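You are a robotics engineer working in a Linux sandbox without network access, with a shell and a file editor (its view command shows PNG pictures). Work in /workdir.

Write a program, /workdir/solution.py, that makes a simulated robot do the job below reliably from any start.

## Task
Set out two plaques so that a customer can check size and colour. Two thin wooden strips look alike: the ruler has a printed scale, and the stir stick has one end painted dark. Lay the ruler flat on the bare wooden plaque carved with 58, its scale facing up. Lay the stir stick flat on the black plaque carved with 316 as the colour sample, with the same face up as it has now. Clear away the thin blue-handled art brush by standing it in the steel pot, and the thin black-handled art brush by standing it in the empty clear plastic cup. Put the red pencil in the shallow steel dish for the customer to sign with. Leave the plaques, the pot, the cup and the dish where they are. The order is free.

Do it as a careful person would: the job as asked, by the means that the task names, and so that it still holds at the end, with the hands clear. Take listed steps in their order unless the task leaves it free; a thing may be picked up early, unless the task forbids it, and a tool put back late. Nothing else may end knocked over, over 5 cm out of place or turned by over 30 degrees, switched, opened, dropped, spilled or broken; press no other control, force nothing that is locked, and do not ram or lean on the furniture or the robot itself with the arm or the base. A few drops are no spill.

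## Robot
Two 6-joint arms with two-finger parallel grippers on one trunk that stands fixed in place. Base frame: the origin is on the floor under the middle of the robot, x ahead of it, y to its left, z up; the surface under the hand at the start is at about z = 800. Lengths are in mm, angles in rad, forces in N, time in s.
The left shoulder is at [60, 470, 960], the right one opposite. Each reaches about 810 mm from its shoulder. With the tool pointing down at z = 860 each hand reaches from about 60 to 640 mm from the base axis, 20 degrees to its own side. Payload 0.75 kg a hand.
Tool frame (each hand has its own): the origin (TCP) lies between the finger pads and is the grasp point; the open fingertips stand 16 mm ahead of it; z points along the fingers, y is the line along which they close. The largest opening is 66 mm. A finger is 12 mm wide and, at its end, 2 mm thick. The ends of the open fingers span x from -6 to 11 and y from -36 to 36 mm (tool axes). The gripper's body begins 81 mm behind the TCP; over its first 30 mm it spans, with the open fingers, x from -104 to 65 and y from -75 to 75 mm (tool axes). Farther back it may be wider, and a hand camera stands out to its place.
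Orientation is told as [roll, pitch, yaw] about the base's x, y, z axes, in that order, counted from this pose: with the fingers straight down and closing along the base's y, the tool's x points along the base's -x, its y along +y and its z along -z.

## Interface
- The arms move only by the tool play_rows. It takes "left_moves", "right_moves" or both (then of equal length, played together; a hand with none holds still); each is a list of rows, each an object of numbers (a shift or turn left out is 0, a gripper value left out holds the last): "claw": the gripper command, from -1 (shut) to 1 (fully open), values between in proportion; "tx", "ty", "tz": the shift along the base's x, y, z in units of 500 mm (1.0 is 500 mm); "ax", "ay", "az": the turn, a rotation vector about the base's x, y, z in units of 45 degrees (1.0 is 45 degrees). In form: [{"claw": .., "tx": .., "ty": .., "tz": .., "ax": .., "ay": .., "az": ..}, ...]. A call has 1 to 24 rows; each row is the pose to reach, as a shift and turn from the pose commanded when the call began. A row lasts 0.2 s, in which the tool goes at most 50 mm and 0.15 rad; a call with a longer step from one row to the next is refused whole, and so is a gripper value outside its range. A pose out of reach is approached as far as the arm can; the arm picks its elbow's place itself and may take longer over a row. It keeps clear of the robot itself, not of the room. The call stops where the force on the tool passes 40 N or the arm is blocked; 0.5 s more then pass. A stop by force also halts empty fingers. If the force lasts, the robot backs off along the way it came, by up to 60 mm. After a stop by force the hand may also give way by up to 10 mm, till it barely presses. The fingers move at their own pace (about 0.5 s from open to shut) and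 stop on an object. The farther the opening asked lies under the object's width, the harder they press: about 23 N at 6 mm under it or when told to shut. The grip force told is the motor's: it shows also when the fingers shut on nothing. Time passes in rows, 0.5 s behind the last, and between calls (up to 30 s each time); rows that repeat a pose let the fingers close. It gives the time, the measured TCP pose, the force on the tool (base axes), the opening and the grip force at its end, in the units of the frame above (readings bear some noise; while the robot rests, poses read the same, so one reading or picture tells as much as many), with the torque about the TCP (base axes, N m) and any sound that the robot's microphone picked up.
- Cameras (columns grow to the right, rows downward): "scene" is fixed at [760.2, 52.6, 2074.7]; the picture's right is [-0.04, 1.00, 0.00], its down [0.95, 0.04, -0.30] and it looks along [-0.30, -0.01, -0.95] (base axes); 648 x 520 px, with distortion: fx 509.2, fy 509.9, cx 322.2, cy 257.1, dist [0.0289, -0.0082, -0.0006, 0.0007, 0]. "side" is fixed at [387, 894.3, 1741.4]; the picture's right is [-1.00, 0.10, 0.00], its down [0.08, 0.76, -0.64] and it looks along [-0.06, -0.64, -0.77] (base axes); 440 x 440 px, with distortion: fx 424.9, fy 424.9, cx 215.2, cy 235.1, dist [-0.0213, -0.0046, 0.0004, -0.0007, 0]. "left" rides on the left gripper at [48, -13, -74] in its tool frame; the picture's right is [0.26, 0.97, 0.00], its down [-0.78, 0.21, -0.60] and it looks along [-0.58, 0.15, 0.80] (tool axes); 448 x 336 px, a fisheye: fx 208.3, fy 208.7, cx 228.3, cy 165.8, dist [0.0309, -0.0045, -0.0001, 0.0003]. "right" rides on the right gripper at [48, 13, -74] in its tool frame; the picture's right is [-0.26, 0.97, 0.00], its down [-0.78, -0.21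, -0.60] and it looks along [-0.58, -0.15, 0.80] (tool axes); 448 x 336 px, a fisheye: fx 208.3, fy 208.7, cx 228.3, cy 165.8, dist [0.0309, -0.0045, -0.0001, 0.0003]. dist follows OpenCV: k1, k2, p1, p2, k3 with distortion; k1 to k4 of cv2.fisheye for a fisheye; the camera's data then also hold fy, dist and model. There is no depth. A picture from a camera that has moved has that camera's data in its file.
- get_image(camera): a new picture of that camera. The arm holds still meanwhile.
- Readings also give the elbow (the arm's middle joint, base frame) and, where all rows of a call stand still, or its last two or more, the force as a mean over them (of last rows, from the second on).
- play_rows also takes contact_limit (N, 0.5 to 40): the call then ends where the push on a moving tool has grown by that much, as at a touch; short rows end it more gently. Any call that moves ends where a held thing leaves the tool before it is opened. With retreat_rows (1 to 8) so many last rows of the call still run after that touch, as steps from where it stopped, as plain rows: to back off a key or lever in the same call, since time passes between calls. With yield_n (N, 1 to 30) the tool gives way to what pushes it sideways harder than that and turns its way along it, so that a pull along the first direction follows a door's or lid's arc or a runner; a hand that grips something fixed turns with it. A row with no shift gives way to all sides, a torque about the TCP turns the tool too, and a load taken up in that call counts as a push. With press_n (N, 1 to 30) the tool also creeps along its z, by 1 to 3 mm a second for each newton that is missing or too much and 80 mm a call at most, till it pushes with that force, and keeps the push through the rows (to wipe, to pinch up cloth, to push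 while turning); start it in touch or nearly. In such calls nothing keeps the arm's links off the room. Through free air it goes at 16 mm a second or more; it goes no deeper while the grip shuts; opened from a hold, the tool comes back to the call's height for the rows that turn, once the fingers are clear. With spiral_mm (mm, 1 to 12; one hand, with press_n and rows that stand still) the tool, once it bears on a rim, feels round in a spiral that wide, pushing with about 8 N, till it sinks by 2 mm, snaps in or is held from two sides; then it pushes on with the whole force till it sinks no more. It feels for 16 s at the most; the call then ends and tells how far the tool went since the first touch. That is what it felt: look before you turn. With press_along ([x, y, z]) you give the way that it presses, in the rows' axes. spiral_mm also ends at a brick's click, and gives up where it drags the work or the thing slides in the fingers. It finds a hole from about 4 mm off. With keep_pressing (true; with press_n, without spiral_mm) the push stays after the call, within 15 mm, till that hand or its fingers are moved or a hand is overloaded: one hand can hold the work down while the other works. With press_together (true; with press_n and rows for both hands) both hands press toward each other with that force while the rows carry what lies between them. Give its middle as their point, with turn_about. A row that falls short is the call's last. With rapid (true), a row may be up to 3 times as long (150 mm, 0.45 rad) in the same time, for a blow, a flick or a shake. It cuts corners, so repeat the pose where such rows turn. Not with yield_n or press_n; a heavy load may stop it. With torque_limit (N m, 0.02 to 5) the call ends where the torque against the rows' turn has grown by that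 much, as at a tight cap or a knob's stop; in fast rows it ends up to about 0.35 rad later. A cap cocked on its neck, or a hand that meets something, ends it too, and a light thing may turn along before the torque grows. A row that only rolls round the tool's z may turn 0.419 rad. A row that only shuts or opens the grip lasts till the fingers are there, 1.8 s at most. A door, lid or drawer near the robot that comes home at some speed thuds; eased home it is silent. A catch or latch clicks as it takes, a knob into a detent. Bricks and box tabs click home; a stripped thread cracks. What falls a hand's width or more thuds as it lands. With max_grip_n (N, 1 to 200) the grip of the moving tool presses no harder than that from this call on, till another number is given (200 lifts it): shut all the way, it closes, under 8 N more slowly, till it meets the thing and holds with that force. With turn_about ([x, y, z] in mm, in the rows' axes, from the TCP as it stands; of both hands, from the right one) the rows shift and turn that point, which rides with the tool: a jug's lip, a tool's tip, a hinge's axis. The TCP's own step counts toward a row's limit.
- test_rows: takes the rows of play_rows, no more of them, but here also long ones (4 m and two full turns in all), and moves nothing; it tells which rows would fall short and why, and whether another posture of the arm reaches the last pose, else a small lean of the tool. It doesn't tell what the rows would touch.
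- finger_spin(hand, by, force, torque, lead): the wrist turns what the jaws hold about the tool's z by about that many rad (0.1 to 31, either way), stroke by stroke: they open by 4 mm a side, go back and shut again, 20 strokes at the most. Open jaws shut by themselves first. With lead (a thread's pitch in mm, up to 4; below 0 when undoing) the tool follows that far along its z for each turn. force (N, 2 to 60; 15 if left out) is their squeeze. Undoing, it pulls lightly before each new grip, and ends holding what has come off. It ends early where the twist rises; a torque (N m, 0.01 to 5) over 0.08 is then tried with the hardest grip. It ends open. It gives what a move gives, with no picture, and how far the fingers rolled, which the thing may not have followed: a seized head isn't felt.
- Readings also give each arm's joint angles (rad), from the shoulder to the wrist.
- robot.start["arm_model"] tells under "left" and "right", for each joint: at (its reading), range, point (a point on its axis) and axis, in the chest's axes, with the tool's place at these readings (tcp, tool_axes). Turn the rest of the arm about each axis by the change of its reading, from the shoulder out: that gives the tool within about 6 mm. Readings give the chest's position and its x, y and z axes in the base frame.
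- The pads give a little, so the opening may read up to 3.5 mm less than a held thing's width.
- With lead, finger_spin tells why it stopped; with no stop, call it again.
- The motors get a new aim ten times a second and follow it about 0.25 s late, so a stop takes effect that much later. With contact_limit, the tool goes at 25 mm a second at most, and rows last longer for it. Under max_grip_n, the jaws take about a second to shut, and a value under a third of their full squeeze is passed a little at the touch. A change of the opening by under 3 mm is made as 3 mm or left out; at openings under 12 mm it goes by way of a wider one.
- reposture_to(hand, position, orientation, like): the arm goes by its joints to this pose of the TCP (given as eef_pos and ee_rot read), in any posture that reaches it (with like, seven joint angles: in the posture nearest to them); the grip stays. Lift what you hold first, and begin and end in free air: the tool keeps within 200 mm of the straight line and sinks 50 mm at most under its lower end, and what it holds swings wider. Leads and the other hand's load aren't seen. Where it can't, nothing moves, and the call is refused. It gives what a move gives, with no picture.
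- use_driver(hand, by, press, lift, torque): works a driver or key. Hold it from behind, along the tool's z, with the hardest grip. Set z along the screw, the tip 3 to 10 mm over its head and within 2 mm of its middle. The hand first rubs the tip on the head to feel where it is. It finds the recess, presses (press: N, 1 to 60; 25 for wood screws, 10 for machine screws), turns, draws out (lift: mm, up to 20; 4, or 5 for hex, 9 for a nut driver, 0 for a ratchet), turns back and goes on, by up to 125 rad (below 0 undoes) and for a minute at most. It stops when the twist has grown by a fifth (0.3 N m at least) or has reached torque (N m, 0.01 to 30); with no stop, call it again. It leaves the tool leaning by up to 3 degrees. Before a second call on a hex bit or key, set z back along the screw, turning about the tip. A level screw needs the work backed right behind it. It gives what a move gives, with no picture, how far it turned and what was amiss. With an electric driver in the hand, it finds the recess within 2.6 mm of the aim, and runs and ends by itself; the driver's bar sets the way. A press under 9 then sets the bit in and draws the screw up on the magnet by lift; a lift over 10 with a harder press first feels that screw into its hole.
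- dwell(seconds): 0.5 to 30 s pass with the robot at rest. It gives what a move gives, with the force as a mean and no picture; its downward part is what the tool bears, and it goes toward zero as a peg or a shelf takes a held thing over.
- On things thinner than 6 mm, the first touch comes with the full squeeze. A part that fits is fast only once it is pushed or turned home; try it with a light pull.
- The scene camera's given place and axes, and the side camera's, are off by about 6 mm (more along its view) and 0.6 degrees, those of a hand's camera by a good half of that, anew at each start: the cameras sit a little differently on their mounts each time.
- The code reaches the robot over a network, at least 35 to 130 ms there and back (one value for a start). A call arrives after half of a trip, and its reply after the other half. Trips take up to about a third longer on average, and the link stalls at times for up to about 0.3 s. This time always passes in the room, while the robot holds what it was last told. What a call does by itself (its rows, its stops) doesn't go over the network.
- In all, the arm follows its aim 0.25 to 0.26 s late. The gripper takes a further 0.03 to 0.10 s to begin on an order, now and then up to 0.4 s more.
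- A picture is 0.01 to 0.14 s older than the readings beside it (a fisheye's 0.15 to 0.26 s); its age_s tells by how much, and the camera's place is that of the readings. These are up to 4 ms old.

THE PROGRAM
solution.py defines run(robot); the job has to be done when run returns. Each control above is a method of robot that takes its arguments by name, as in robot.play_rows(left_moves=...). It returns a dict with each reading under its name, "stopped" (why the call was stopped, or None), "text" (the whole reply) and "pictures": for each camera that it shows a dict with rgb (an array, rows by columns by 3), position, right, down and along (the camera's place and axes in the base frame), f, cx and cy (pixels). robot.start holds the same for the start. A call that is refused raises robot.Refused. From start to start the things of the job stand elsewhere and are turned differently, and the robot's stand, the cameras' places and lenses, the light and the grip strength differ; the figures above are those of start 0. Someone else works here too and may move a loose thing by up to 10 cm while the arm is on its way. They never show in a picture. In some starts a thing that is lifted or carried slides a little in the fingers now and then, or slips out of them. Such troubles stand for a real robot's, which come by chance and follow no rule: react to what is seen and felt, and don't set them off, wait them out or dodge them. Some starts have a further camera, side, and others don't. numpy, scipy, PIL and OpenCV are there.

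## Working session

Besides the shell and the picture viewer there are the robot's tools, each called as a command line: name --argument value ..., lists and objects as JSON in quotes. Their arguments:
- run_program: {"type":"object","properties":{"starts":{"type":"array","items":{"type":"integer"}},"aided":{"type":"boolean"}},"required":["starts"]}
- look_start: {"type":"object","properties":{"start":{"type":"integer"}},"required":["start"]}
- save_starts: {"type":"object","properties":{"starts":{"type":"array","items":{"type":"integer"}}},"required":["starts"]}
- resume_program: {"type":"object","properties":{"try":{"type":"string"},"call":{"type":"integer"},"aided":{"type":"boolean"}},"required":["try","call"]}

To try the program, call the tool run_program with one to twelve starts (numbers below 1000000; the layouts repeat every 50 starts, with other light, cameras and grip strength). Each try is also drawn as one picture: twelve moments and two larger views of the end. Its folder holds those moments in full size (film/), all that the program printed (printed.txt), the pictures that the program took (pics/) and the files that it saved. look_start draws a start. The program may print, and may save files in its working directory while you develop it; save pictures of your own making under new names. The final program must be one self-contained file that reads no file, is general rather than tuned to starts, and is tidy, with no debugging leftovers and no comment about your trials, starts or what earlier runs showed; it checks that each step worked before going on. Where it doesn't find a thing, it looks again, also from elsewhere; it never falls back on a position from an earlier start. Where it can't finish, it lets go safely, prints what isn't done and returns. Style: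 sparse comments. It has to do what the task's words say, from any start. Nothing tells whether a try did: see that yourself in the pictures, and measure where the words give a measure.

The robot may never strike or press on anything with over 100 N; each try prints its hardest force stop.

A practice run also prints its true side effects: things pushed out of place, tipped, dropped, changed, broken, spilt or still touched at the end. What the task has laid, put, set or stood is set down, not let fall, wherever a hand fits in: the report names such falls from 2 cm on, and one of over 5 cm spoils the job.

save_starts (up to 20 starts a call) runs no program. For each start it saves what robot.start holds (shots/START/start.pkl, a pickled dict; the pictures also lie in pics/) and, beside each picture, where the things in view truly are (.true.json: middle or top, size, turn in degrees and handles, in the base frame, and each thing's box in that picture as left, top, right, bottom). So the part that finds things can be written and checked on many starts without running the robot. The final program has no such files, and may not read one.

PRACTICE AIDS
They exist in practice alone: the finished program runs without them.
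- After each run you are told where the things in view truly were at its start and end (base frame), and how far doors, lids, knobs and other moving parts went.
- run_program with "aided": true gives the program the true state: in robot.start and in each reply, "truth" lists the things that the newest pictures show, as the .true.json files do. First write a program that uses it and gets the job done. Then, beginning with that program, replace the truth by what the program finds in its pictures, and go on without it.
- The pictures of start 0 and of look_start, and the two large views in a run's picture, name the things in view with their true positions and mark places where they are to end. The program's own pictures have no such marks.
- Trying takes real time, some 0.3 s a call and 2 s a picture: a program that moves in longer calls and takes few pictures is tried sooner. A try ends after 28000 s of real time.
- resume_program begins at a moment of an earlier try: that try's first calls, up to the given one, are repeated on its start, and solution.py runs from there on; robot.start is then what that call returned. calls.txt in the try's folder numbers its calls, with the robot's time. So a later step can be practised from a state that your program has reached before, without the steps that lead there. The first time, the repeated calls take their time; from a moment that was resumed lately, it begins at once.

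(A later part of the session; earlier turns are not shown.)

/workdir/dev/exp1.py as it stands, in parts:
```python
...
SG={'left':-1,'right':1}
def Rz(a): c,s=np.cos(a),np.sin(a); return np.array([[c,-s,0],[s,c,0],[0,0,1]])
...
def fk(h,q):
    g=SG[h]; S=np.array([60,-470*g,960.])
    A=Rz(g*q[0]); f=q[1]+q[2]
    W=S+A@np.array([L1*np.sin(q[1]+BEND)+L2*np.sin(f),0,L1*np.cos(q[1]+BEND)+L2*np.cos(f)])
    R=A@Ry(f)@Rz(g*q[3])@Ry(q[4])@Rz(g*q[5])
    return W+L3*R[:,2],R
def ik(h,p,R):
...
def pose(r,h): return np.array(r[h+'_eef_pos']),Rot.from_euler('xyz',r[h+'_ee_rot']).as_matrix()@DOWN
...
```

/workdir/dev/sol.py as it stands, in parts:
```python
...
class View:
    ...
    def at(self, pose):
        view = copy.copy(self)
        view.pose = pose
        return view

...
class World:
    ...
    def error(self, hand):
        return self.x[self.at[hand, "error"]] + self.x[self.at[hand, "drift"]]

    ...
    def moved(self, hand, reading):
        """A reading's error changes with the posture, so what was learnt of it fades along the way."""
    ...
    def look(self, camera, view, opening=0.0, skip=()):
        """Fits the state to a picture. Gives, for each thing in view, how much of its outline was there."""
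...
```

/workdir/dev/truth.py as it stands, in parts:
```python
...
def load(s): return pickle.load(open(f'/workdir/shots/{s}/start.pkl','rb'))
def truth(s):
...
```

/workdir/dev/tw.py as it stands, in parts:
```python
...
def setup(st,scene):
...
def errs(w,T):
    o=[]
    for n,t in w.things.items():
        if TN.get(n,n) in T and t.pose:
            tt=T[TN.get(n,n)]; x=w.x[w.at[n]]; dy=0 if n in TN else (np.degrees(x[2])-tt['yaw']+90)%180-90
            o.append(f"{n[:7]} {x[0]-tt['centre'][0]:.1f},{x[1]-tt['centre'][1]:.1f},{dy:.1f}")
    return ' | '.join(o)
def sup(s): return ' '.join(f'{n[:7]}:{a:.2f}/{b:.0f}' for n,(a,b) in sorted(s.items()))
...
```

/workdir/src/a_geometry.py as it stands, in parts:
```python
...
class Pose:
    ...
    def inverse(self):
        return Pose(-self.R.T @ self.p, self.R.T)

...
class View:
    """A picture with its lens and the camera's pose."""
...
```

```bash
cd /workdir; cat dev/exp1.py dev/exp2.py dev/tw.py dev/truth.py dev/build.py dev/tsearch.py
```

```text
import pickle, time
import numpy as np
from scipy.spatial.transform import Rotation as Rot
DOWN=np.diag([-1.,1,-1])
SG={'left':-1,'right':1}
def Rz(a): c,s=np.cos(a),np.sin(a); return np.array([[c,-s,0],[s,c,0],[0,0,1]])
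def Ry(a): c,s=np.cos(a),np.sin(a); return np.array([[c,0,s],[0,1,0],[-s,0,c]])
L1,L2,L3,BEND=305.9,300.,199.7,0.1974
def fk(h,q):
    g=SG[h]; S=np.array([60,-470*g,960.])
    A=Rz(g*q[0]); f=q[1]+q[2]
    W=S+A@np.array([L1*np.sin(q[1]+BEND)+L2*np.sin(f),0,L1*np.cos(q[1]+BEND)+L2*np.cos(f)])
    R=A@Ry(f)@Rz(g*q[3])@Ry(q[4])@Rz(g*q[5])
    return W+L3*R[:,2],R
def ik(h,p,R):
    g=SG[h]; d=p-L3*R[:,2]-np.array([60,-470*g,960.])
    r=np.hypot(d[0],d[1]); D=np.hypot(r,d[2])
    c=(D*D-L1*L1-L2*L2)/(2*L1*L2)
    if abs(c)>1: return None
    e=np.arccos(c); u=np.arctan2(r,d[2])-np.arctan2(L2*np.sin(e),L1+L2*np.cos(e))
    hd=np.arctan2(d[1],d[0])
    M=(Rz(hd)@Ry(u+e)).T@R
    return np.array([g*hd,u-BEND,e+BEND,g*np.arctan2(M[1,2],M[0,2]),np.arccos(M[2,2]),g*np.arctan2(M[2,1],-M[2,0])])
def pose(r,h): return np.array(r[h+'_eef_pos']),Rot.from_euler('xyz',r[h+'_ee_rot']).as_matrix()@DOWN
def joints(r,h): return np.delete(r[h+'_joint angles'],2)
class Rig:
    def __init__(s,robot):
        s.robot=robot; s.r=robot.start; s.cmd={h:pose(s.r,h) for h in SG}; s.log=[]
    def rows(s,h,poses,claw=None,**kw):
        for i in range(0,len(poses),24):
            p0,R0=s.cmd[h]; rows=[]
            for p,R in poses[i:i+24]:
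                t=(p-p0)/500; a=Rot.from_matrix(R@R0.T).as_rotvec()/(np.pi/4)
                row=dict(zip(('tx','ty','tz','ax','ay','az'),map(float,[*t,*a])))
                if claw is not None: row['claw']=claw
                rows.append(row)
            s.r=s.robot.play_rows(**{h+'_moves':rows},**kw); s.cmd[h]=(p,R)
        pm,Rm=pose(s.r,h)
        print(h,'t',s.r['clock'],'cmd',p.round(1),'err',(pm-p).round(1),np.degrees(Rot.from_matrix(Rm@R.T).as_rotvec()).round(2),'dq',np.degrees(joints(s.r,h)-ik(h,p,R)).round(2),'F',s.r[h+'_force'],'open',s.r[h+'_opening'],s.r['stopped'],list(s.r.get('pictures',{})))
    def goto(s,h,p,R,hold=1,**kw):
        q0=ik(h,*s.cmd[h]); q1=ik(h,np.array(p,float),R)
        P=[fk(h,q0+(q1-q0)*t) for t in np.linspace(0,1,41)]
        L=max(max(np.linalg.norm(a[0]-b[0])/45,np.linalg.norm(Rot.from_matrix(a[1]@b[1].T).as_rotvec())/.14) for a,b in zip(P,P[1:]))*40
        n=max(1,int(np.ceil(L)))
        s.rows(h,[fk(h,q0+(q1-q0)*min(1,(i+1)/n)) for i in range(n+hold)],**kw)
    def shot(s,c,tag=''):
        r=s.robot.get_image(camera=c); s.r=r
        s.log.append((tag,c,r,dict(s.cmd)))
def run(robot):
    g=Rig(robot)
    for h in SG:
        p,R=pose(g.r,h); p2,R2=fk(h,joints(g.r,h)); print(p-p2,np.abs(R-R2).max(),ik(h,p,R)-joints(g.r,h))
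    for h in SG:
        g.goto(h,[105,-225*SG[h],1100],Rz(SG[h]*1.39)@DOWN)
    print(g.r['text'])
    g.shot('scene'); print(g.r['text']); g.shot('side')
    for h,pts in (('right',[(420,-400,1000,0),(420,-400,920,0),(420,-400,920,90),(420,-400,920,-90),(420,-400,860,-90),(420,-400,860,90),(570,-380,880,90),(570,-380,880,-90),(330,-450,880,90)]),
                  ('left',[(420,200,1000,0),(420,200,920,0),(420,200,920,-90),(420,200,920,90),(420,200,860,90),(420,200,860,-90),(550,180,880,-90),(550,180,880,90),(330,300,880,-90)])):
        if h=='left': pts=[(x,y,z,a if a!=90 else 80) for x,y,z,a in pts]
        for x,y,z,a in pts:
            g.goto(h,[x,y,z],Rz(np.radians(a))@DOWN); g.shot(h)
        g.goto(h,[330,-300*SG[h],1100],DOWN)
        for c in (0.3,-0.4,-1,1):
            g.rows(h,[g.cmd[h]]*2,claw=c); g.shot(h,'claw')
        g.goto(h,[105,-225*SG[h],1100],Rz(SG[h]*1.39)@DOWN)
    pickle.dump((robot.start,g.log),open('log.pkl','wb'))
from exp1 import *
def run(robot):
    g=Rig(robot); hy=[]; rng=np.random.default_rng(1)
    for h in SG: g.goto(h,[105,-225*SG[h],1100],Rz(SG[h]*1.39)@DOWN)
    g.shot('scene')
    for h in SG:
        s=SG[h]
        for p,R in (([360,-420*s,920],Rz(1.5*s)@DOWN),([540,-250*s,920],Rz(1.5*s)@DOWN)):
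            g.goto(h,p,R); g.shot(h); q0=ik(h,np.array(p,float),R); rec=[]
            for a in [0,.5,1,1.5,2,1.5,1,.5,0,-.5,-1,-1.5,-2,-1.5,-1,-.5,0,.5,1]:
                q=q0+np.radians(a)*np.array([1,-1,1,1,1,1]); g.rows(h,[fk(h,q)]); rec.append((q,joints(g.r,h),ik(h,*pose(g.r,h))))
            n=8; g.rows(h,[fk(h,q0+np.radians(1.6)*(-1)**i*(1-i/n)*np.array([1,-1,1,1,1,1])) for i in range(n+1)]); rec.append((q0,joints(g.r,h),ik(h,*pose(g.r,h))))
            g.r=robot.dwell(seconds=5); rec.append((q0,joints(g.r,h),ik(h,*pose(g.r,h))))
            hy.append((h,rec))
        k=0
        while k<14:
            p=np.array([rng.uniform(300,600),-s*rng.uniform(50,550),rng.uniform(1000,1060)]); th=rng.choice([0,0,.5,1.0]); hd=np.arctan2(p[1]+470*s,p[0]-60)+rng.uniform(-1,1)
            R=Rz(hd)@Ry(-th)@DOWN@Rz(rng.uniform(-2.7,2.7) if th==0 else rng.choice([-2.6,2.6])); q=ik(h,p,R)
            if q is None or q[2]<.7 or q[4]<.4 or q[4]>2.1 or abs(q[5])>2.8 or abs(q[3])>1.6: continue
            k+=1; g.goto(h,p,R); g.shot(h)
        g.goto(h,[105,-225*SG[h],1100],Rz(SG[h]*1.39)@DOWN)
    pickle.dump((robot.start,g.log,hy),open('log.pkl','wb'))
import time,sys,pickle
from sol import *
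from exp1 import pose
from truth import truth
np.set_printoptions(linewidth=220,suppress=True,precision=2)
TN={'pot':'brush pot','cup':'mixing cup','dish':'steel parts dish'}
def setup(st,scene):
    mounts={h:Pose(*pose(st,h)).inverse()@View(st['pictures'][h]).pose for h in SIDE}
    w=World(mounts); v=View(scene); tv=TopView(v); th=w.things
    f=tv.long_things([t for t in th.values() if isinstance(t,(Slab,Rod))])
    for n in TN: f[n]=tv.vessel(th[n])
    for n,x in f.items(): w.put(th[n],x[1:])
    for a,n in enumerate(('near edge','side edge')):
        b=tv.border(a)
        if b: w.put(th[n],b[0]); th[n].length=b[1]
    return w,f,w.look('scene',v)
def errs(w,T):
    o=[]
    for n,t in w.things.items():
        if TN.get(n,n) in T and t.pose:
            tt=T[TN.get(n,n)]; x=w.x[w.at[n]]; dy=0 if n in TN else (np.degrees(x[2])-tt['yaw']+90)%180-90
            o.append(f"{n[:7]} {x[0]-tt['centre'][0]:.1f},{x[1]-tt['centre'][1]:.1f},{dy:.1f}")
    return ' | '.join(o)
def sup(s): return ' '.join(f'{n[:7]}:{a:.2f}/{b:.0f}' for n,(a,b) in sorted(s.items()))
def draw(w,k=2):
    s=w.search; im=cv2.resize(s.view.rgb.astype(np.uint8),None,fx=k,fy=k,interpolation=cv2.INTER_CUBIC)
    for u,a in zip(s.pixels,w.agree): cv2.circle(im,tuple(((u+.5)*k-.5).round().astype(int).tolist()),1,(0,255,0) if a>.3 else (255,0,0),-1)
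    return im
if __name__=='__main__':
    st,log=pickle.load(open('../runs/003_start0/log.pkl','rb')); T=truth(0)
    t0=time.time(); w,f,s=setup(st,log[0][2]['pictures']['scene']); print(time.time()-t0,{n:round(v[0],2) for n,v in f.items()}); print(sup(s)); print(errs(w,T)); ims=[]
    op=iter([42.9,19.8,0,65.9]*2)
    for t,h,r,cmd in log[2:]:
        v=View(r['pictures'][h]); t0=time.time(); w.moved(h,v.pose@w.mounts[h].inverse()); s=w.look(h,v,next(op) if t else 65.9); e=w.error(h)
        A=np.zeros((6,len(w.x))); A[:,w.at[h,'error']]=A[:,w.at[h,'drift']]=np.eye(6); sd=np.sqrt(np.diag(A@w.P@A.T))
        print(h,w.readings[h].p.round(),e[:3],np.degrees(e[3:]),np.degrees(sd[3:]),w.x[w.at[h,'mount']][:3],w.x[w.at['fringe']],sup(s),f'{time.time()-t0:.1f}s'); ims.append(draw(w))
    print(errs(w,T))
    cv2.imwrite('../view/h.png',np.vstack([np.hstack([ims[i] for i in r]) for r in((0,5),(18,22))])[...,::-1])
import json,pickle,numpy as np,glob
def load(s): return pickle.load(open(f'/workdir/shots/{s}/start.pkl','rb'))
def truth(s):
    out={}
    for f in glob.glob(f'/workdir/shots/{s}/pics/*.true.json'):
        for t in json.load(open(f))['things']:
            n=t['name']
            out[(n,tuple(t['centre']))]=t
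    res={}
    br=sorted([t for (n,_),t in out.items() if n=='art brush'],key=lambda t:t['centre'][1])
    for (n,_),t in out.items():
        if n!='art brush': res[n]=t
    for t in br: res['black brush' if t['centre'][1]<0 else 'blue brush']=t
    return res
if __name__=='__main__':
    T={s:truth(s) for s in range(40)}
    names=sorted({n for t in T.values() for n in t})
    for n in names:
        a=np.array([t[n]['centre']+t[n]['size']+[t[n]['yaw'],t[n]['tilt']]+t[n]['foot_top_z'] for t in T.values() if n in t])
        print(n,len(a)); print('  min',a.min(0)); print('  max',a.max(0)); print('  yaw',sorted(a[:,6].astype(int).tolist()))
import glob,sys
def text(upto='z',extra=None):
    s=''.join(open(f).read() for f in sorted(glob.glob('/workdir/src/*.py')) if f.split('/')[-1][0]<=upto)
    return s+(open(extra).read() if extra else '')
if __name__=='__main__':
    s=text('z',sys.argv[1] if len(sys.argv)>1 else None).rstrip()+'\n'
    open('/workdir/solution.py','w').write(s); open('/workdir/dev/sol.py','w').write(text())
import time,sys
from sol import *
from truth import load,truth
TN={'pot':'brush pot','cup':'mixing cup','dish':'steel parts dish'}
LONG=['ruler','stir stick','bare plaque','black plaque','blue brush','black brush','pencil']
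if __name__=='__main__':
  th=make_things()
  for s in range(40):
    t0=time.time(); tv=TopView(View(load(s)['pictures']['scene'])); T=truth(s)
    f=tv.long_things(LONG); t1=time.time()
    for n in TN: f[n]=tv.vessel(th[n])
    E={n:np.array(v[1:3])-T[TN.get(n,n)]['centre'][:2] for n,v in f.items()}; med=np.median(list(E.values()),0)
    o=[]
    for n,v in f.items():
        dy=(np.degrees(v[3])-T[TN.get(n,n)]['yaw']+180)%360-180
        if n in TN: dy=0
        if n in('ruler','bare plaque','black plaque'): dy=(dy+90)%180-90
        e=np.linalg.norm(E[n]-med); o.append(f"{v[0]:.2f}/{e:3.0f}"+('*' if e>14 or abs(dy)>4 else ' '))
    b=[tv.border(a) for a in(0,1)]
    print(f'{s:2d}',' '.join(o),[None if x is None else (round(x[0][i]),round(np.degrees(x[0][2])),round(x[1])) for i,x in enumerate(b)],f'{t1-t0:.1f} {time.time()-t1:.1f}')
```

View /workdir/start0/pics/000_scene.png

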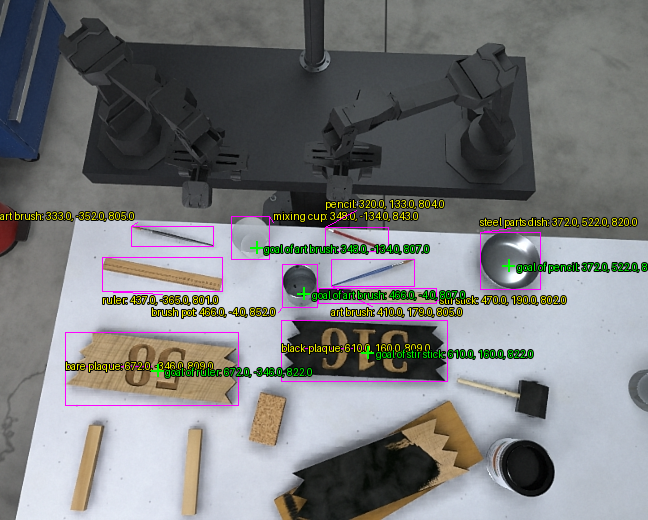

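```bash
cd /workdir; ls runs/004_start1 runs/004_start1/film; cat runs/004_start1/printed.txt | head -80; tail -5 runs/004_start1/calls.txt
```

```text
runs/004_start1:
calls.txt
film
film.png
log.pkl
pics
printed.txt
solution.py

runs/004_start1/film:
00_0s.png
01_11s.png
02_32s.png
03_48s.png
04_68s.png
05_85s.png
06_105s.png
07_131s.png
08_158s.png
09_189s.png
10_223s.png
11_257s.png
160 250.4 s play_rows
161 250.6 s get_image
162 252.6 s play_rows
163 252.6 s get_image
164 256.6 s play_rows
```

```bash
cd /workdir/dev; export OMP_NUM_THREADS=1; cat > hy.py <<'E'
import pickle,numpy as np
np.set_printoptions(linewidth=220,suppress=True,precision=2)
for s in (1,18):
    st,log,hy=pickle.load(open(f'../runs/004_start{s}/log.pkl','rb'))
    for h,rec in hy[:2] if s==1 else hy[2:]:
        q0=rec[0][0]
        print(s,h,np.degrees(q0))
        for qc,qr,qi in rec:
            print(np.degrees(qc-q0)[0].round(1),np.degrees(qi-qc),np.degrees(qi-q0), np.degrees(qr-qi))
E
python hy.py
```

```text
1 left [  9.46  -3.67 122.24   0.    61.43 -76.48]
0.0 [-0.57 -0.76 -0.72  1.    2.27 -0.68] [-0.57 -0.76 -0.72  1.    2.27 -0.68] [-0.01  0.13 -0.11 -0.02  0.01 -0.02]
0.5 [-0.81 -0.25 -1.09  0.6   2.03 -1.09] [-0.31 -0.75 -0.59  1.1   2.53 -0.59] [ 0.08  0.12 -0.07 -0.13  0.05  0.06]
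1.0 [-0.97  0.26 -1.08  0.77  2.03 -1.56] [ 0.03 -0.74 -0.08  1.77  3.03 -0.56] [ 0.01  0.11 -0.07 -0.06  0.06  0.03]
1.5 [-1.07  0.81 -1.14  0.67  2.06 -1.33] [ 0.43 -0.69  0.36  2.17  3.56  0.17] [ 0.02  0.06 -0.11 -0.05 -0.01 -0.01]
2.0 [-0.87  1.17 -1.07  0.46  1.93 -1.27] [ 1.13 -0.83  0.93  2.46  3.93  0.73] [ 0.01  0.08 -0.16 -0.05  0.13 -0.05]
1.5 [-0.51  0.75 -0.65  0.75  2.2  -0.81] [ 0.99 -0.75  0.85  2.25  3.7   0.69] [-0.02  0.01 -0.08 -0.07  0.08 -0.12]
1.0 [-0.75  0.24 -0.13  1.1   2.33 -0.87] [ 0.25 -0.76  0.87  2.1   3.33  0.13] [ 0.08  0.02 -0.1  -0.09  0.05 -0.02]
0.5 [-0.67 -0.26 -0.23  0.91  2.57 -0.98] [-0.17 -0.76  0.27  1.41  3.07 -0.48] [-0.01  0.01 -0.01 -0.04  0.02 -0.05]
0.0 [-0.72 -0.33 -0.24  0.97  2.61 -1.22] [-0.72 -0.33 -0.24  0.97  2.61 -1.22] [ 0.08  0.1  -0.08 -0.05  0.08  0.01]
-0.5 [-0.53 -0.39 -0.2   0.81  2.38 -0.85] [-1.03  0.11 -0.7   0.31  1.88 -1.35] [ 0.05  0.18 -0.13 -0.03  0.01  0.02]
-1.0 [-0.23 -0.55 -0.02  0.69  2.21 -0.66] [-1.23  0.45 -1.02 -0.31  1.21 -1.66] [-0.04  0.12 -0.1   0.02  0.04 -0.07]
-1.5 [-0.63 -0.24 -0.43  1.04  2.77 -0.99] [-2.13  1.26 -1.93 -0.46  1.27 -2.49] [ 0.06  0.11 -0.11 -0.11 -0.01  0.07]
-2.0 [-0.66 -0.22 -0.4   1.08  2.65 -1.21] [-2.66  1.78 -2.4  -0.92  0.65 -3.21] [ 0.02  0.12 -0.15 -0.    0.03 -0.01]
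-1.5 [-1.11  0.38 -1.07  0.86  2.29 -1.78] [-2.61  1.88 -2.57 -0.64  0.79 -3.28] [ 0.02  0.01  0.02 -0.05  0.01  0.07]
-1.0 [-1.29  0.85 -1.34  0.81  2.16 -1.71] [-2.29  1.85 -2.34 -0.19  1.16 -2.71] [ 0.04  0.04  0.02 -0.1  -0.08  0.01]
-0.5 [-0.98  1.32 -1.14  0.55  1.95 -1.23] [-1.48  1.82 -1.64  0.05  1.45 -1.73] [ 0.04  0.07 -0.11 -0.05  0.04 -0.  ]
0.0 [-1.11  1.5  -1.21  0.78  2.14 -1.65] [-1.11  1.5  -1.21  0.78  2.14 -1.65] [-0.04  0.05 -0.14  0.02  0.03 -0.08]
0.5 [-0.96  1.34 -0.98  0.5   1.94 -1.2 ] [-0.46  0.84 -0.48  1.    2.44 -0.7 ] [-0.01  0.02 -0.06 -0.08  0.02  0.06]
1.0 [-0.95  1.27 -0.91  0.55  1.67 -1.45] [ 0.05  0.27  0.09  1.55  2.67 -0.45] [ 0.11  0.07 -0.12 -0.17  0.01  0.15]
0.0 [-0.79  0.21 -0.72  0.72  2.3  -0.95] [-0.79  0.21 -0.72  0.72  2.3  -0.95] [ 0.04  0.13 -0.11 -0.03  0.1   0.03]
0.0 [-0.82  0.18 -0.66  0.78  2.26 -0.96] [-0.82  0.18 -0.66  0.78  2.26 -0.96] [ 0.07  0.11 -0.17  0.02  0.14 -0.08]
1 left [ 24.62  37.68  60.18   0.    82.14 -61.32]
0.0 [-0.41 -0.55  0.9   0.87  1.14 -0.47] [-0.41 -0.55  0.9   0.87  1.14 -0.47] [-0.04  0.05 -0.06  0.04  0.03 -0.04]
0.5 [-0.46  0.01  0.15  0.72  1.56 -0.55] [ 0.04 -0.49  0.65  1.22  2.06 -0.05] [ 0.03 -0.   -0.03 -0.02  0.02 -0.05]
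1.0 [-0.51  0.51 -0.39  0.84  1.33 -0.68] [ 0.49 -0.49  0.61  1.84  2.33  0.32] [-0.02  0.11 -0.12 -0.06  0.04 -0.08]
1.5 [-0.46  1.01 -0.6   0.65  1.62 -0.65] [ 1.04 -0.49  0.9   2.15  3.12  0.85] [ 0.06  0.11 -0.06 -0.03  0.05 -0.03]
2.0 [-0.49  1.5  -0.79  0.56  1.37 -0.33] [ 1.51 -0.5   1.21  2.56  3.37  1.67] [-0.01  0.12 -0.09 -0.04  0.09 -0.06]
1.5 [-0.27  0.96 -0.54  1.03  2.06 -0.09] [ 1.23 -0.54  0.96  2.53  3.56  1.41] [-0.07  0.16 -0.12 -0.01  0.07 -0.08]
1.0 [-0.38  0.45 -0.42  1.24  2.06 -0.07] [ 0.62 -0.55  0.58  2.24  3.06  0.93] [-0.03  0.06 -0.14 -0.06  0.12 -0.12]
0.5 [-0.36  0.23 -0.45  1.02  2.1  -0.3 ] [ 0.14 -0.27  0.05  1.52  2.6   0.2 ] [ 0.04  0.07 -0.13 -0.03  0.06  0.04]
0.0 [-0.33 -0.2   0.19  1.14  1.74 -0.24] [-0.33 -0.2   0.19  1.14  1.74 -0.24] [-0.    0.22 -0.26 -0.06  0.11 -0.03]
-0.5 [-0.37  0.1  -0.24  1.26  2.06 -0.23] [-0.87  0.6  -0.74  0.76  1.56 -0.73] [ 0.02  0.11 -0.25 -0.07  0.12  0.06]
-1.0 [-0.33  0.17 -0.37  1.24  2.3  -0.53] [-1.33  1.17 -1.37  0.24  1.3  -1.53] [ 0.03  0.05 -0.02 -0.07 -0.02 -0.06]
-1.5 [-0.18 -0.1  -0.06  0.96  1.74 -0.28] [-1.68  1.4  -1.56 -0.54  0.24 -1.78] [ 0.04  0.11 -0.12 -0.03  0.02  0.02]
-2.0 [-0.27  0.06 -0.18  1.15  1.96 -0.33] [-2.27  2.06 -2.18 -0.85 -0.04 -2.33] [ 0.05  0.08 -0.07 -0.06  0.   -0.06]
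-1.5 [-0.59  0.58 -0.74  0.67  1.81 -0.65] [-2.09  2.08 -2.24 -0.83  0.31 -2.15] [-0.02  0.12 -0.13  0.03  0.06 -0.01]
-1.0 [-0.61  1.16 -1.11  0.87  1.59 -0.82] [-1.61  2.16 -2.11 -0.13  0.59 -1.82] [-0.03  0.04 -0.09  0.01 -0.05 -0.05]
-0.5 [-0.5   1.66 -0.87  0.73  1.39 -0.81] [-1.    2.16 -1.37  0.23  0.89 -1.31] [-0.02  0.03 -0.03 -0.06 -0.01  0.01]
0.0 [-0.53  2.02 -1.1   0.81  1.83 -0.85] [-0.53  2.02 -1.1   0.81  1.83 -0.85] [ 0.02  0.18 -0.18 -0.13  0.14 -0.06]
0.5 [-0.56  2.59 -1.19  0.87  1.66 -0.61] [-0.06  2.09 -0.69  1.37  2.16 -0.11] [ 0.02  0.1  -0.07 -0.05 -0.02  0.01]
1.0 [-0.53  2.64 -0.96  0.61  1.35 -0.6 ] [0.47 1.64 0.04 1.61 2.35 0.4 ] [-0.    0.1  -0.23 -0.    0.13  0.01]
0.0 [-0.37  1.52 -0.62  0.98  1.77 -0.54] [-0.37  1.52 -0.62  0.98  1.77 -0.54] [ 0.04  0.1  -0.14 -0.06 -0.03 -0.02]
0.0 [-0.37  1.45 -0.54  0.93  1.65 -0.54] [-0.37  1.45 -0.54  0.93  1.65 -0.54] [-0.07  0.17 -0.17 -0.01  0.03 -0.02]
18 right [  9.46  -3.67 122.24   0.    61.43 -76.48]
0.0 [-0.55 -0.02 -1.03  1.05  2.06 -0.86] [-0.55 -0.02 -1.03  1.05  2.06 -0.86] [ 0.08  0.08 -0.04 -0.08 -0.06 -0.06]
0.5 [-1.01  0.47 -0.83  0.83  1.41 -1.29] [-0.51 -0.03 -0.33  1.33  1.91 -0.79] [-0.07  0.09 -0.1  -0.01  0.09 -0.13]
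1.0 [-1.08  0.96 -0.85  0.83  1.28 -1.61] [-0.08 -0.04  0.15  1.83  2.28 -0.61] [ 0.01  0.1  -0.06 -0.06  0.01 -0.03]
1.5 [-0.9   1.3  -0.89  0.75  1.47 -1.1 ] [ 0.6  -0.2   0.61  2.25  2.97  0.4 ] [ 0.02  0.08 -0.13 -0.07 -0.   -0.  ]
2.0 [-1.06  1.11 -0.77  0.81  1.32 -1.54] [ 0.94 -0.89  1.23  2.81  3.32  0.46] [ 0.03  0.14 -0.17  0.    0.17 -0.07]
1.5 [-0.72  0.71 -0.36  1.19  1.9  -1.14] [ 0.78 -0.79  1.14  2.69  3.4   0.36] [-0.04  0.05 -0.09  0.01  0.08 -0.09]
1.0 [-0.73  0.18  0.03  1.39  1.86 -1.11] [ 0.27 -0.82  1.03  2.39  2.86 -0.11] [-0.05  0.08 -0.09 -0.1   0.11 -0.01]
0.5 [-0.45 -0.21 -0.06  1.16  2.   -0.89] [ 0.05 -0.71  0.44  1.66  2.5  -0.39] [ 0.    0.08 -0.07 -0.06 -0.04 -0.02]
0.0 [-0.41 -0.22 -0.24  1.08  2.29 -0.56] [-0.41 -0.22 -0.24  1.08  2.29 -0.56] [ 0.05  0.11 -0.08 -0.11 -0.01  0.04]
-0.5 [-0.38 -0.26 -0.09  1.01  2.1  -0.79] [-0.88  0.24 -0.59  0.51  1.6  -1.29] [ 0.01  0.11 -0.13  0.01  0.05 -0.03]
-1.0 [-0.58 -0.34  0.07  1.13  1.84 -0.87] [-1.58  0.66 -0.93  0.13  0.84 -1.87] [-0.09  0.09 -0.13 -0.02  0.02 -0.14]
-1.5 [-0.53 -0.31 -0.08  1.08  2.08 -1.08] [-2.03  1.19 -1.58 -0.42  0.58 -2.58] [ 0.07  0.07 -0.05 -0.09 -0.01  0.05]
-2.0 [-0.46 -0.17 -0.2   1.02  2.13 -0.68] [-2.46  1.83 -2.2  -0.98  0.13 -2.68] [-0.01  0.07 -0.06  0.01  0.04  0.04]
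-1.5 [-0.87  0.32 -0.69  0.65  1.61 -1.09] [-2.37  1.82 -2.19 -0.85  0.11 -2.59] [ 0.01  0.08 -0.07 -0.06  0.06 -0.05]
-1.0 [-0.83  0.73 -0.85  0.59  1.37 -1.26] [-1.83  1.73 -1.85 -0.41  0.37 -2.26] [ 0.04  0.17 -0.07 -0.11  0.08 -0.04]
-0.5 [-0.99  1.27 -0.87  0.96  1.47 -1.15] [-1.49  1.77 -1.37  0.46  0.97 -1.65] [ 0.05  0.12 -0.1  -0.06 -0.12 -0.07]
0.0 [-1.01  1.28 -0.79  0.74  1.42 -1.42] [-1.01  1.28 -0.79  0.74  1.42 -1.42] [ 0.14  0.1  -0.04 -0.16  0.06  0.21]
0.5 [-1.02  1.18 -0.86  0.76  1.44 -1.16] [-0.52  0.68 -0.36  1.26  1.94 -0.66] [-0.07  0.06 -0.19  0.05  0.11 -0.04]
1.0 [-0.74  1.28 -0.91  0.46  1.5  -0.97] [0.26 0.28 0.09 1.46 2.5  0.03] [-0.04  0.07 -0.12  0.03  0.08 -0.04]
0.0 [-0.85  0.12 -0.23  1.12  1.71 -1.44] [-0.85  0.12 -0.23  1.12  1.71 -1.44] [-0.02  0.16 -0.09 -0.15  0.07 -0.  ]
0.0 [-0.83  0.12 -0.25  1.05  1.68 -1.38] [-0.83  0.12 -0.25  1.05  1.68 -1.38] [-0.04  0.05 -0.07 -0.07 -0.03 -0.06]
18 right [ 24.62  37.68  60.18   0.    82.14 -61.32]
0.0 [-0.64  0.29  0.2   0.97  0.82 -0.6 ] [-0.64  0.29  0.2   0.97  0.82 -0.6 ] [ 0.02  0.13 -0.16 -0.05  0.12 -0.07]
0.5 [-0.61  0.85 -0.43  0.72  1.29 -0.65] [-0.11  0.35  0.07  1.22  1.79 -0.15] [ 0.01  0.07 -0.03 -0.13  0.06 -0.01]
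1.0 [-0.55  1.28 -0.61  0.63  0.76 -0.71] [0.45 0.28 0.39 1.63 1.76 0.29] [ 0.02  0.14 -0.18 -0.03  0.09  0.01]
1.5 [-0.72  1.79 -0.71  0.95  0.92 -0.87] [0.78 0.29 0.79 2.45 2.42 0.63] [-0.02  0.13 -0.06 -0.05  0.07  0.01]
2.0 [-0.61  2.24 -0.83  0.71  1.25 -0.83] [1.39 0.24 1.17 2.71 3.25 1.17] [ 0.    0.07 -0.16 -0.02  0.04  0.04]
1.5 [-0.08  1.75 -0.41  0.82  1.59 -0.24] [1.42 0.25 1.09 2.32 3.09 1.26] [-0.03  0.06 -0.08  0.09 -0.03 -0.04]
1.0 [-0.23  1.22 -0.4   1.05  1.77 -0.24] [0.77 0.22 0.6  2.05 2.77 0.76] [-0.02  0.09 -0.16 -0.04  0.11 -0.06]
0.5 [-0.31  0.82 -0.43  1.17  1.86 -0.28] [0.19 0.32 0.07 1.67 2.36 0.22] [-0.01  0.1  -0.03 -0.06  0.01 -0.09]
0.0 [-0.28  0.46 -0.29  1.2   1.66 -0.26] [-0.28  0.46 -0.29  1.2   1.66 -0.26] [-0.05  0.13 -0.19  0.    0.08 -0.13]
-0.5 [-0.25  0.3  -0.08  1.    1.7  -0.2 ] [-0.75  0.8  -0.58  0.5   1.2  -0.7 ] [ 0.02  0.14 -0.13  0.01 -0.03  0.03]
-1.0 [-0.25  0.18  0.16  1.13  1.16 -0.56] [-1.25  1.18 -0.84  0.13  0.16 -1.56] [ 0.01  0.15 -0.16 -0.02  0.09 -0.03]
-1.5 [-0.27  0.43 -0.25  1.29  1.55 -0.47] [-1.77  1.93 -1.75 -0.21  0.05 -1.97] [ 0.07  0.1  -0.21 -0.08  0.08 -0.02]
-2.0 [-0.12  0.32 -0.18  1.07  1.55 -0.23] [-2.12  2.32 -2.18 -0.93 -0.45 -2.23] [ 0.02  0.11 -0.19 -0.04  0.01 -0.05]
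-1.5 [-0.65  0.83 -0.46  0.8   0.89 -0.78] [-2.15  2.33 -1.96 -0.7  -0.61 -2.28] [ 0.04  0.09 -0.12  0.01  0.06 -0.  ]
-1.0 [-0.69  1.25 -0.46  1.    0.72 -0.92] [-1.69  2.25 -1.46  0.   -0.28 -1.92] [-0.01  0.17 -0.22 -0.    0.13 -0.07]
-0.5 [-0.58  1.79 -0.93  0.83  1.14 -0.85] [-1.08  2.29 -1.43  0.33  0.64 -1.35] [-0.05  0.02 -0.02 -0.04 -0.11 -0.01]
0.0 [-0.58  2.19 -0.81  0.77  1.14 -0.45] [-0.58  2.19 -0.81  0.77  1.14 -0.45] [-0.03  0.12 -0.18 -0.09  0.15  0.06]
0.5 [-0.58  2.53 -0.78  0.63  0.99 -0.5 ] [-0.08  2.03 -0.28  1.13  1.49  0.  ] [-0.02  0.11 -0.08 -0.05  0.08 -0.1 ]
1.0 [-0.7   2.49 -0.75  0.95  0.96 -0.73] [0.3  1.49 0.25 1.95 1.96 0.27] [-0.    0.01 -0.04 -0.06 -0.11 -0.03]
0.0 [-0.34  1.15 -0.29  0.84  1.29 -0.5 ] [-0.34  1.15 -0.29  0.84  1.29 -0.5 ] [ 0.01  0.18 -0.3  -0.04  0.16 -0.  ]
0.0 [-0.3   1.31 -0.65  0.84  1.49 -0.46] [-0.3   1.31 -0.65  0.84  1.49 -0.46] [-0.03  0.03 -0.05 -0.04 -0.04 -0.04]
```

```bash
cd /workdir/dev; export OMP_NUM_THREADS=1; cat > tw2.py <<'E'
from tw import *
from exp1 import ik
import sys
out={}
for s in (1,18):
    st,log,hy=pickle.load(open(f'../runs/004_start{s}/log.pkl','rb')); T=truth(s)
    w,f,sp=setup(st,log[0][2]['pictures']['scene']); print({n:round(v[0],2) for n,v in f.items()}); print(sup(sp)); print(errs(w,T))
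    rec=[]
    for t,h,r,cmd in log[1:]:
        v=View(r['pictures'][h]); w.moved(h,v.pose@w.mounts[h].inverse()); sp=w.look(h,v,65.9); e=w.error(h)
        A=np.zeros((6,len(w.x))); A[:,w.at[h,'error']]=A[:,w.at[h,'drift']]=np.eye(6); sd=np.sqrt(np.diag(A@w.P@A.T))
        q=ik(h,w.readings[h].p,w.readings[h].R)
        print(h[0],np.degrees(q).round(),e[:3].round(1),np.degrees(e[3:]).round(1),np.degrees(sd[3:]).max().round(2),round(np.mean([a for a,b in sp.values() if b>5]),2),round(sum(b for a,b in sp.values())))
        rec.append((h,q,w.readings[h],e,sd))
    print(errs(w,T)); out[s]=[(h,q,r.p,r.R,e,sd) for h,q,r,e,sd in rec]
pickle.dump(out,open('post.pkl','wb'))
E
python build.py; python tw2.py
```

```text
{'ruler': 1.0, 'stir stick': 0.99, 'bare plaque': 0.93, 'black plaque': 0.95, 'blue brush': 0.87, 'black brush': 0.86, 'pencil': 0.99, 'pot': 0.95, 'cup': 0.75, 'dish': 0.9}
bare pl:0.79/48 black b:0.89/28 black p:1.00/49 blue br:1.00/31 cup:0.87/38 dish:0.95/37 near ed:0.99/90 pencil:1.00/21 pot:0.91/20 ruler:1.00/48 side ed:1.00/47 stir st:1.00/47
ruler -3.1,-1.5,-0.2 | stir st -3.0,-0.4,0.4 | bare pl -2.6,-5.3,0.3 | black p -2.6,2.1,-0.0 | blue br -3.1,-0.9,-0.2 | black b -3.7,-1.8,-0.1 | pencil -0.2,-0.4,-0.4 | pot -2.4,-0.9,0.0 | cup -3.2,-1.6,0.0 | dish -2.8,0.7,0.0
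l [  9.  -4. 121.   1.  64. -77.] [-3.3  1.3  2.8] [0.4 1.2 1.9] 0.27 0.96 226
l [ 24.  37.  61.   1.  83. -62.] [-1.6  1.6  2.2] [0.8 1.7 1.8] 0.24 0.88 199
l [-22. -13. 132.  70.  31. 122.] [ 0.5 -1.4  2.7] [-2.2  0.1 -0. ] 0.25 0.97 159
l [-13.  -7. 109.  27.  69. 136.] [-2.3  0.2  2.5] [-0.8  1.2  1. ] 0.28 0.96 259
l [17. 27. 59.  1. 95. -8.] [-4.8  2.2  3.7] [-0.   0.8  1.4] 0.32 0.83 191
l [ 18. -20. 138.  70.  40.  54.] [-2.6 -1.2  2.7] [-1.2  1.3 -0.3] 0.21 0.87 283
l [  56.   -8.  117.  -60.   73. -111.] [-1.8  3.   1.7] [-0.2 -0.9  2.4] 0.26 0.93 168
l [  46.   17.   82.  -28.   72. -140.] [-2.3  3.8  2. ] [0.6 0.1 2.1] 0.2 0.97 297
l [  28.  -28.  123.  -11.   60. -126.] [-2.   2.9  1.1] [0.2 1.2 1.7] 0.2 1.0 270
l [ -3. -21. 135.  61.  72.  41.] [-2.   0.6  4.1] [-0.9  1.4 -0.2] 0.21 0.87 297
l [ 22.  17.  80. -22.  67. -96.] [0.3 2.9 0.9] [-0.1  1.3  2. ] 0.25 0.96 194
l [  17.   -3.  109.  -25.   59. -153.] [-1.8  3.4  1.4] [-0.   0.4  1.9] 0.24 0.99 179
l [ 28.  30.  54.  18.  75. 106.] [-0.   3.1  0.5] [0.2 1.7 0.9] 0.23 0.94 255
l [ -1.  30.  49.  -0. 101.  67.] [-0.3  1.6  0.6] [-0.1  1.3  1.3] 0.34 0.96 112
l [ 22. -18. 112.  -0.  86.  64.] [-1.9  1.3  2.3] [0.4 0.7 1.6] 0.27 0.97 194
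l [-17.  -6. 113.  61.  54.  60.] [-1.1 -0.1  2.7] [-1.7  0.7 -0.3] 0.22 0.94 226
r [  9.  -4. 121.   1.  65. -78.] [-2.6 -4.8  2.3] [-3.9  0.3 -1.2] 0.22 0.86 251
r [ 24.  38.  60.   1.  84. -62.] [-0.6 -2.2  0.2] [-4.1 -0.6 -2.5] 0.21 1.0 170
r [-13. -21. 126.  24.  60. 151.] [-7.2 -2.  -2.4] [-2.8  2.2 -1.2] 0.27 0.87 287
r [36. 15. 73.  1. 92.  4.] [ 1.8 -2.   0.6] [-3.7 -1.5 -2.9] 0.21 0.95 254
r [ 8.  1. 94.  1. 87. -2.] [ 0.7 -2.9  1.9] [-4.1  0.2 -2.4] 0.23 0.99 217
r [ 26.  -4. 124.  69.  40. 116.] [-9.8  1.6 -4. ] [-2.9  1.3  1.2] 0.22 0.75 300
r [-1. 11. 79.  1. 91. -1.] [-3.1 -2.4  0.3] [-3.9  0.6 -2.8] 0.32 0.99 171
r [ 45.  31.  53.   1.  97. -37.] [ 0.4 -0.2 -2.1] [-3.5 -2.1 -3.1] 0.18 0.84 281
r [-9. 13. 77.  0. 91. 46.] [-1.8 -1.7  1.2] [-4.1  1.1 -2.9] 0.37 0.98 129
r [-6. 13. 77.  0. 91. 45.] [-1.9 -1.9  1.1] [-4.1  1.2 -3. ] 0.32 1.0 146
r [ 42.   8.  92.  19.  61. 103.] [-0.8 -2.  -4.6] [-3.  -0.7 -1.5] 0.17 0.96 327
r [ 18.  30.  56.   1.  96. -84.] [ 1.2 -2.2 -1.2] [-4.4  0.2 -3. ] 0.17 0.92 289
r [  26.  -19.  137.  -67.   55. -109.] [-0.4  0.6 -3.4] [-1.9  0.8 -2.5] 0.43 0.36 204
r [ 30.  12.  80.  25.  77. 143.] [-1.1 -3.4 -6.1] [-4.1  0.1 -2. ] 0.2 0.92 331
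r [  13.   -0.  101.   -9.   56. -130.] [-0.7 -0.1  0.6] [-2.9 -0.1 -1.9] 0.18 0.94 291
r [  38.   18.   78.  -27.   76. -141.] [1.5 1.2 4.1] [-2.6 -2.8 -2.5] 0.17 0.97 283
ruler -3.0,-2.0,-0.3 | stir st -1.9,-0.2,0.3 | bare pl -3.9,-5.0,-0.1 | black p -1.9,2.0,-0.2 | blue br -3.0,-1.2,0.0 | black b -2.6,-0.8,-0.4 | pencil 0.8,0.4,-0.6 | pot -1.1,-2.3,0.0 | cup -3.2,-1.0,0.0 | dish -2.3,1.4,0.0
{'ruler': 0.98, 'stir stick': 0.95, 'bare plaque': 0.93, 'black plaque': 0.96, 'blue brush': 0.87, 'black brush': 0.95, 'pencil': 0.99, 'pot': 0.9, 'cup': 0.76, 'dish': 0.89}
bare pl:0.92/61 black b:1.00/23 black p:1.00/55 blue br:1.00/29 cup:0.90/44 dish:0.92/39 near ed:0.99/107 pencil:1.00/27 pot:0.91/23 ruler:1.00/55 side ed:1.00/46 stir st:1.00/53
ruler 15.6,-4.2,1.0 | stir st 9.9,-5.6,0.6 | bare pl 15.4,-2.2,0.4 | black p 8.2,-4.2,0.6 | blue br 7.2,-9.5,1.6 | black b 16.1,-3.4,-0.1 | pencil 11.9,-5.2,0.3 | pot 12.0,-5.0,0.0 | cup 13.1,-6.6,0.0 | dish 4.8,-6.7,0.0
l [  9.  -4. 121.   1.  65. -77.] [ 3.9 -4.1  1.5] [ 0.9  2.2 -1. ] 0.26 0.91 243
l [ 24.  38.  59.   1.  85. -62.] [ 7.5 -0.3  1. ] [ 1.4  1.7 -1. ] 0.24 0.95 162
l [-21. -13. 132.  69.  30. 123.] [ 7.3 -7.3  1.1] [ 0.1 -0.2 -2.4] 0.39 0.76 145
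l [-13.  -7. 108.  27.  70. 137.] [ 6.1 -5.6 -1.6] [ 0.4  1.7 -1.9] 0.34 0.92 244
l [17. 27. 58.  1. 95. -8.] [ 5.3 -2.5  1.7] [ 1.7  1.  -1. ] 0.42 0.92 146
l [ 18. -20. 138.  69.  40.  55.] [ 8.5 -7.7 -0.3] [ 0.7 -0.3 -3.1] 0.24 0.94 251
l [  55.   -8.  116.  -60.   73. -111.] [ 9.7 -1.1  3.1] [ 2.7 -0.6  1.1] 0.28 0.92 152
l [  46.   18.   80.  -28.   73. -141.] [10.6  2.   2.1] [ 2.7  0.7 -0.1] 0.22 0.98 241
l [  28.  -28.  123.  -11.   61. -126.] [11.5 -0.2 -0.2] [ 2.2  1.7 -1. ] 0.23 0.98 243
l [ -3. -21. 134.  61.  72.  42.] [ 8.9 -5.6  0.6] [ 0.4 -0.2 -2.7] 0.21 0.92 260
l [ 22.  17.  79. -22.  68. -97.] [10.7 -1.5  0.9] [ 1.9  2.1 -0.4] 0.26 0.99 184
l [  17.   -3.  108.  -25.   60. -153.] [9.9 0.5 0.3] [ 1.8  2.  -0.4] 0.25 0.98 165
l [ 28.  30.  54.  18.  75. 107.] [11.9  0.9 -2.4] [ 2.   1.1 -1.7] 0.2 0.97 274
l [ -1.  29.  48.   0. 102.  67.] [10.2 -1.9 -1.1] [ 0.9  2.4 -1. ] 0.32 0.94 131
l [ 21. -19. 112.  -0.  87.  63.] [10.5 -0.6  0.7] [ 1.7  1.5 -1.2] 0.28 0.99 156
l [-17.  -5. 113.  61.  54.  60.] [ 8.8 -8.3 -2.3] [ 0.6  0.4 -2.7] 0.25 0.92 201
r [  9.  -4. 121.   1.  63. -77.] [12.4 -3.8 -0.2] [-5.3 -2.1  8. ] 0.21 0.93 303
r [ 24.  38.  61.   1.  83. -62.] [12.3 -0.8 -0.5] [-5.2 -3.2  6. ] 0.24 0.9 158
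r [-13. -20. 126.  24.  60. 150.] [ 5.5 -7.8 -5. ] [-7.4 -0.9  5.8] 0.29 0.93 320
r [36. 15. 74.  1. 92.  5.] [15.2 -1.5  0.3] [-4.3 -4.1  4.9] 0.22 0.91 292
r [ 9.  1. 94.  1. 87. -1.] [14.1 -4.4 -0.1] [-6.1 -1.9  5.7] 0.21 0.97 283
r [ 26.  -4. 124.  71.  40. 115.] [  1.5   0.5 -12.9] [-6.  -4.8  5.7] 0.29 0.87 316
r [-0. 11. 79.  1. 90. -1.] [ 9.8 -3.9 -0.9] [-6.5 -1.4  4.8] 0.27 0.96 237
r [ 46.  31.  54.   1.  95. -37.] [12.8  2.  -0.2] [-3.8 -4.9  4.7] 0.23 0.93 229
r [-9. 13. 77.  0. 91. 46.] [10.1 -2.7  1.2] [-6.8 -0.5  5.1] 0.31 0.94 176
r [-6. 13. 78.  0. 90. 45.] [ 9.9 -4.3  1.9] [-6.8 -0.5  4.8] 0.27 0.97 195
r [ 42.   8.  92.  19.  61. 103.] [11.5 -1.3 -3.8] [-3.8 -6.   5.4] 0.18 0.94 362
r [ 18.  29.  58.   1.  94. -84.] [13.6 -1.5 -1.2] [-5.5 -2.6  4.7] 0.17 0.97 274
r [  26.  -19.  138.  -67.   55. -109.] [14.8  6.1  6.6] [-5.7 -1.8  7.7] 0.22 0.99 221
r [ 30.  12.  81.  25.  77. 143.] [ 9.8 -3.4 -8. ] [-4.5 -5.8  4.7] 0.22 0.89 337
r [  13.   -1.  102.   -9.   54. -130.] [11.2 -1.4  2.9] [-6.6 -2.6  5.9] 0.17 0.92 292
r [  38.   17.   78.  -27.   75. -140.] [11.8  3.7  6.8] [-5.3 -3.8  5.8] 0.16 0.94 286
ruler 9.8,-5.3,0.3 | stir st 9.6,-4.8,-0.0 | bare pl 8.8,-1.9,-0.3 | black p 9.1,-4.1,0.1 | blue br 7.7,-5.5,0.5 | black b 10.6,-5.5,-0.2 | pencil 9.1,-2.1,-0.3 | pot 10.5,-5.9,0.0 | cup 9.5,-5.9,0.0 | dish 7.7,-4.4,0.0
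```

```bash
cd /workdir/dev; export OMP_NUM_THREADS=1; cat > fitpost.py <<'E'
import pickle,numpy as np
from exp1 import *
np.set_printoptions(linewidth=220,suppress=True,precision=2)
out=pickle.load(open('post.pkl','rb'))
def jac(h,q):
    p,R=fk(h,q); J=np.zeros((6,6))
    for i in range(6):
        d=np.zeros(6); d[i]=1e-5; p2,R2=fk(h,q+d); J[:3,i]=(p2-p)/1e-5; J[3:,i]=Rot.from_matrix(R2@R.T).as_rotvec()/1e-5
    return J
def design(h,q,R,kind):
    J=jac(h,q); cols=[np.vstack([np.eye(3),np.zeros((3,3))])]
    Z=np.zeros((3,3))
    if 'c' in kind: cols.append(np.vstack([Z,np.eye(3)]))
    if 'j' in kind: cols.append(J)
    if 'r' in kind: cols.append(np.vstack([np.zeros((3,6)),J[3:]]))
    if 't' in kind: cols.append(np.vstack([R,Z]))
    if 'T' in kind: cols.append(np.vstack([Z,R]))
    if 'a' in kind: cols.append(np.vstack([Z,Rz(SG[h]*q[0])]))
    return np.hstack(cols)
W=np.r_[[1/2.]*3,[1/np.radians(.4)]*3]
for s,rec in out.items():
  for h in SG:
    D=[r for r in rec if r[0]==h and r[5][3:].max()<np.radians(.425)]
    for kind in ('c','a','j','r','cj','ct','cT','cjt','cjtT','rjt'):
        A=[design(h,q,R,kind) for _,q,p,R,e,sd in D]; y=[d[4] for d in D]; res=[]
        for k in range(len(D)):
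            AA=np.vstack([W[:,None]*a for i,a in enumerate(A) if i!=k]); yy=np.concatenate([W*v for i,v in enumerate(y) if i!=k])
            x=np.linalg.lstsq(AA,yy,rcond=1e-7)[0]; res.append(y[k]-A[k]@x)
        res=np.array(res); rm=np.sqrt((res**2).mean(0))
        print(s,h,kind.ljust(5),rm[:3],np.degrees(rm[3:]), np.degrees(x[3:]).round(1) if kind in('j','r','cj') else '')
E
python fitpost.py
```

```text
1 left c     [1.41 1.67 1.07] [0.87 0.72 0.96] 
1 left a     [1.41 1.67 1.07] [0.67 0.69 0.96] 
1 left j     [1.6  0.8  0.85] [0.24 0.34 0.17] [-0.2  0.3 -0.5  0.1  1.4  1.4]
1 left r     [1.41 1.67 1.07] [0.24 0.33 0.18] [-0.3 -0.2 -0.2  0.   1.6  1.3]
1 left cj    [1.6  0.97 0.97] [0.19 0.33 0.16] [ 0.1 -0.4  0.1 -0.1  0.3 -0.3  0.2  1.4  1.4]
1 left ct    [1.44 1.34 0.99] [0.87 0.72 0.96] 
1 left cT    [1.41 1.67 1.07] [0.65 0.62 0.83] 
1 left cjt   [1.55 0.86 0.81] [0.18 0.32 0.16] 
1 left cjtT  [1.57 0.83 0.79] [0.14 0.31 0.16] 
1 left rjt   [1.58 0.72 0.77] [0.24 0.33 0.18] 
1 right c     [3.3  1.74 2.9 ] [0.63 1.37 1.16] 
1 right a     [3.3  1.74 2.9 ] [0.59 0.83 1.16] 
1 right j     [1.24 1.53 1.3 ] [0.27 0.35 0.2 ] [ 0.9  0.4  0.2 -4.   0.2  3.6]
1 right r     [3.3  1.74 2.9 ] [0.23 0.3  0.13] [ 0.1  0.1  0.1 -4.   0.6  2.9]
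1 right cj    [1.16 1.23 1.15] [0.23 0.25 0.2 ] [-0.4 -0.1 -0.8  1.   0.4  0.1 -3.6  0.4  2.9]
1 right ct    [3.15 2.17 2.84] [0.63 1.37 1.16] 
1 right cT    [3.3  1.74 2.9 ] [0.37 1.4  0.9 ] 
1 right cjt   [1.23 0.78 1.22] [0.24 0.25 0.15] 
1 right cjtT  [1.23 0.8  1.27] [0.22 0.23 0.14] 
1 right rjt   [1.2  0.74 1.15] [0.23 0.3  0.13] 
18 left c     [2.34 3.4  1.6 ] [0.86 1.02 1.12] 
18 left a     [2.34 3.4  1.6 ] [0.51 1.07 1.12] 
18 left j     [2.47 1.63 1.14] [0.19 0.38 0.27] [-0.1  0.4 -0.3 -0.8  2.  -1.2]
18 left r     [2.34 3.4  1.6 ] [0.21 0.35 0.26] [-0.1 -0.1 -0.1 -0.8  2.2 -1.2]
18 left cj    [2.47 1.69 1.32] [0.18 0.4  0.26] [ 0.2 -0.3 -0.4 -0.3  0.4 -0.1 -0.6  2.  -1. ]
18 left ct    [2.51 2.7  1.75] [0.86 1.02 1.12] 
18 left cT    [2.34 3.4  1.6 ] [0.89 1.02 1.18] 
18 left cjt   [2.14 1.73 1.32] [0.19 0.38 0.25] 
18 left cjtT  [2.13 1.79 1.37] [0.13 0.4  0.27] 
18 left rjt   [2.05 1.71 1.22] [0.21 0.35 0.26] 
18 right c     [3.59 3.52 5.09] [1.13 1.86 1.03] 
18 right a     [3.59 3.52 5.09] [0.55 0.94 1.03] 
18 right j     [2.12 2.75 2.32] [0.37 0.43 0.19] [ 2.  -0.7  0.8 -6.1 -1.3 -3. ]
18 right r     [3.59 3.52 5.09] [0.3  0.43 0.24] [ 2.4 -0.  -0.  -6.3 -1.2 -2.5]
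18 right cj    [1.52 2.32 1.86] [0.28 0.45 0.23] [-1.1  0.   1.2  1.5 -0.7  0.4 -5.2 -1.2 -2.4]
18 right ct    [3.39 3.11 5.4 ] [1.13 1.86 1.03] 
18 right cT    [3.59 3.52 5.09] [1.22 1.82 1.24] 
18 right cjt   [1.44 2.48 1.76] [0.28 0.42 0.24] 
18 right cjtT  [1.44 2.48 1.78] [0.31 0.4  0.23] 
18 right rjt   [1.3  2.22 1.61] [0.3  0.43 0.24] 
```

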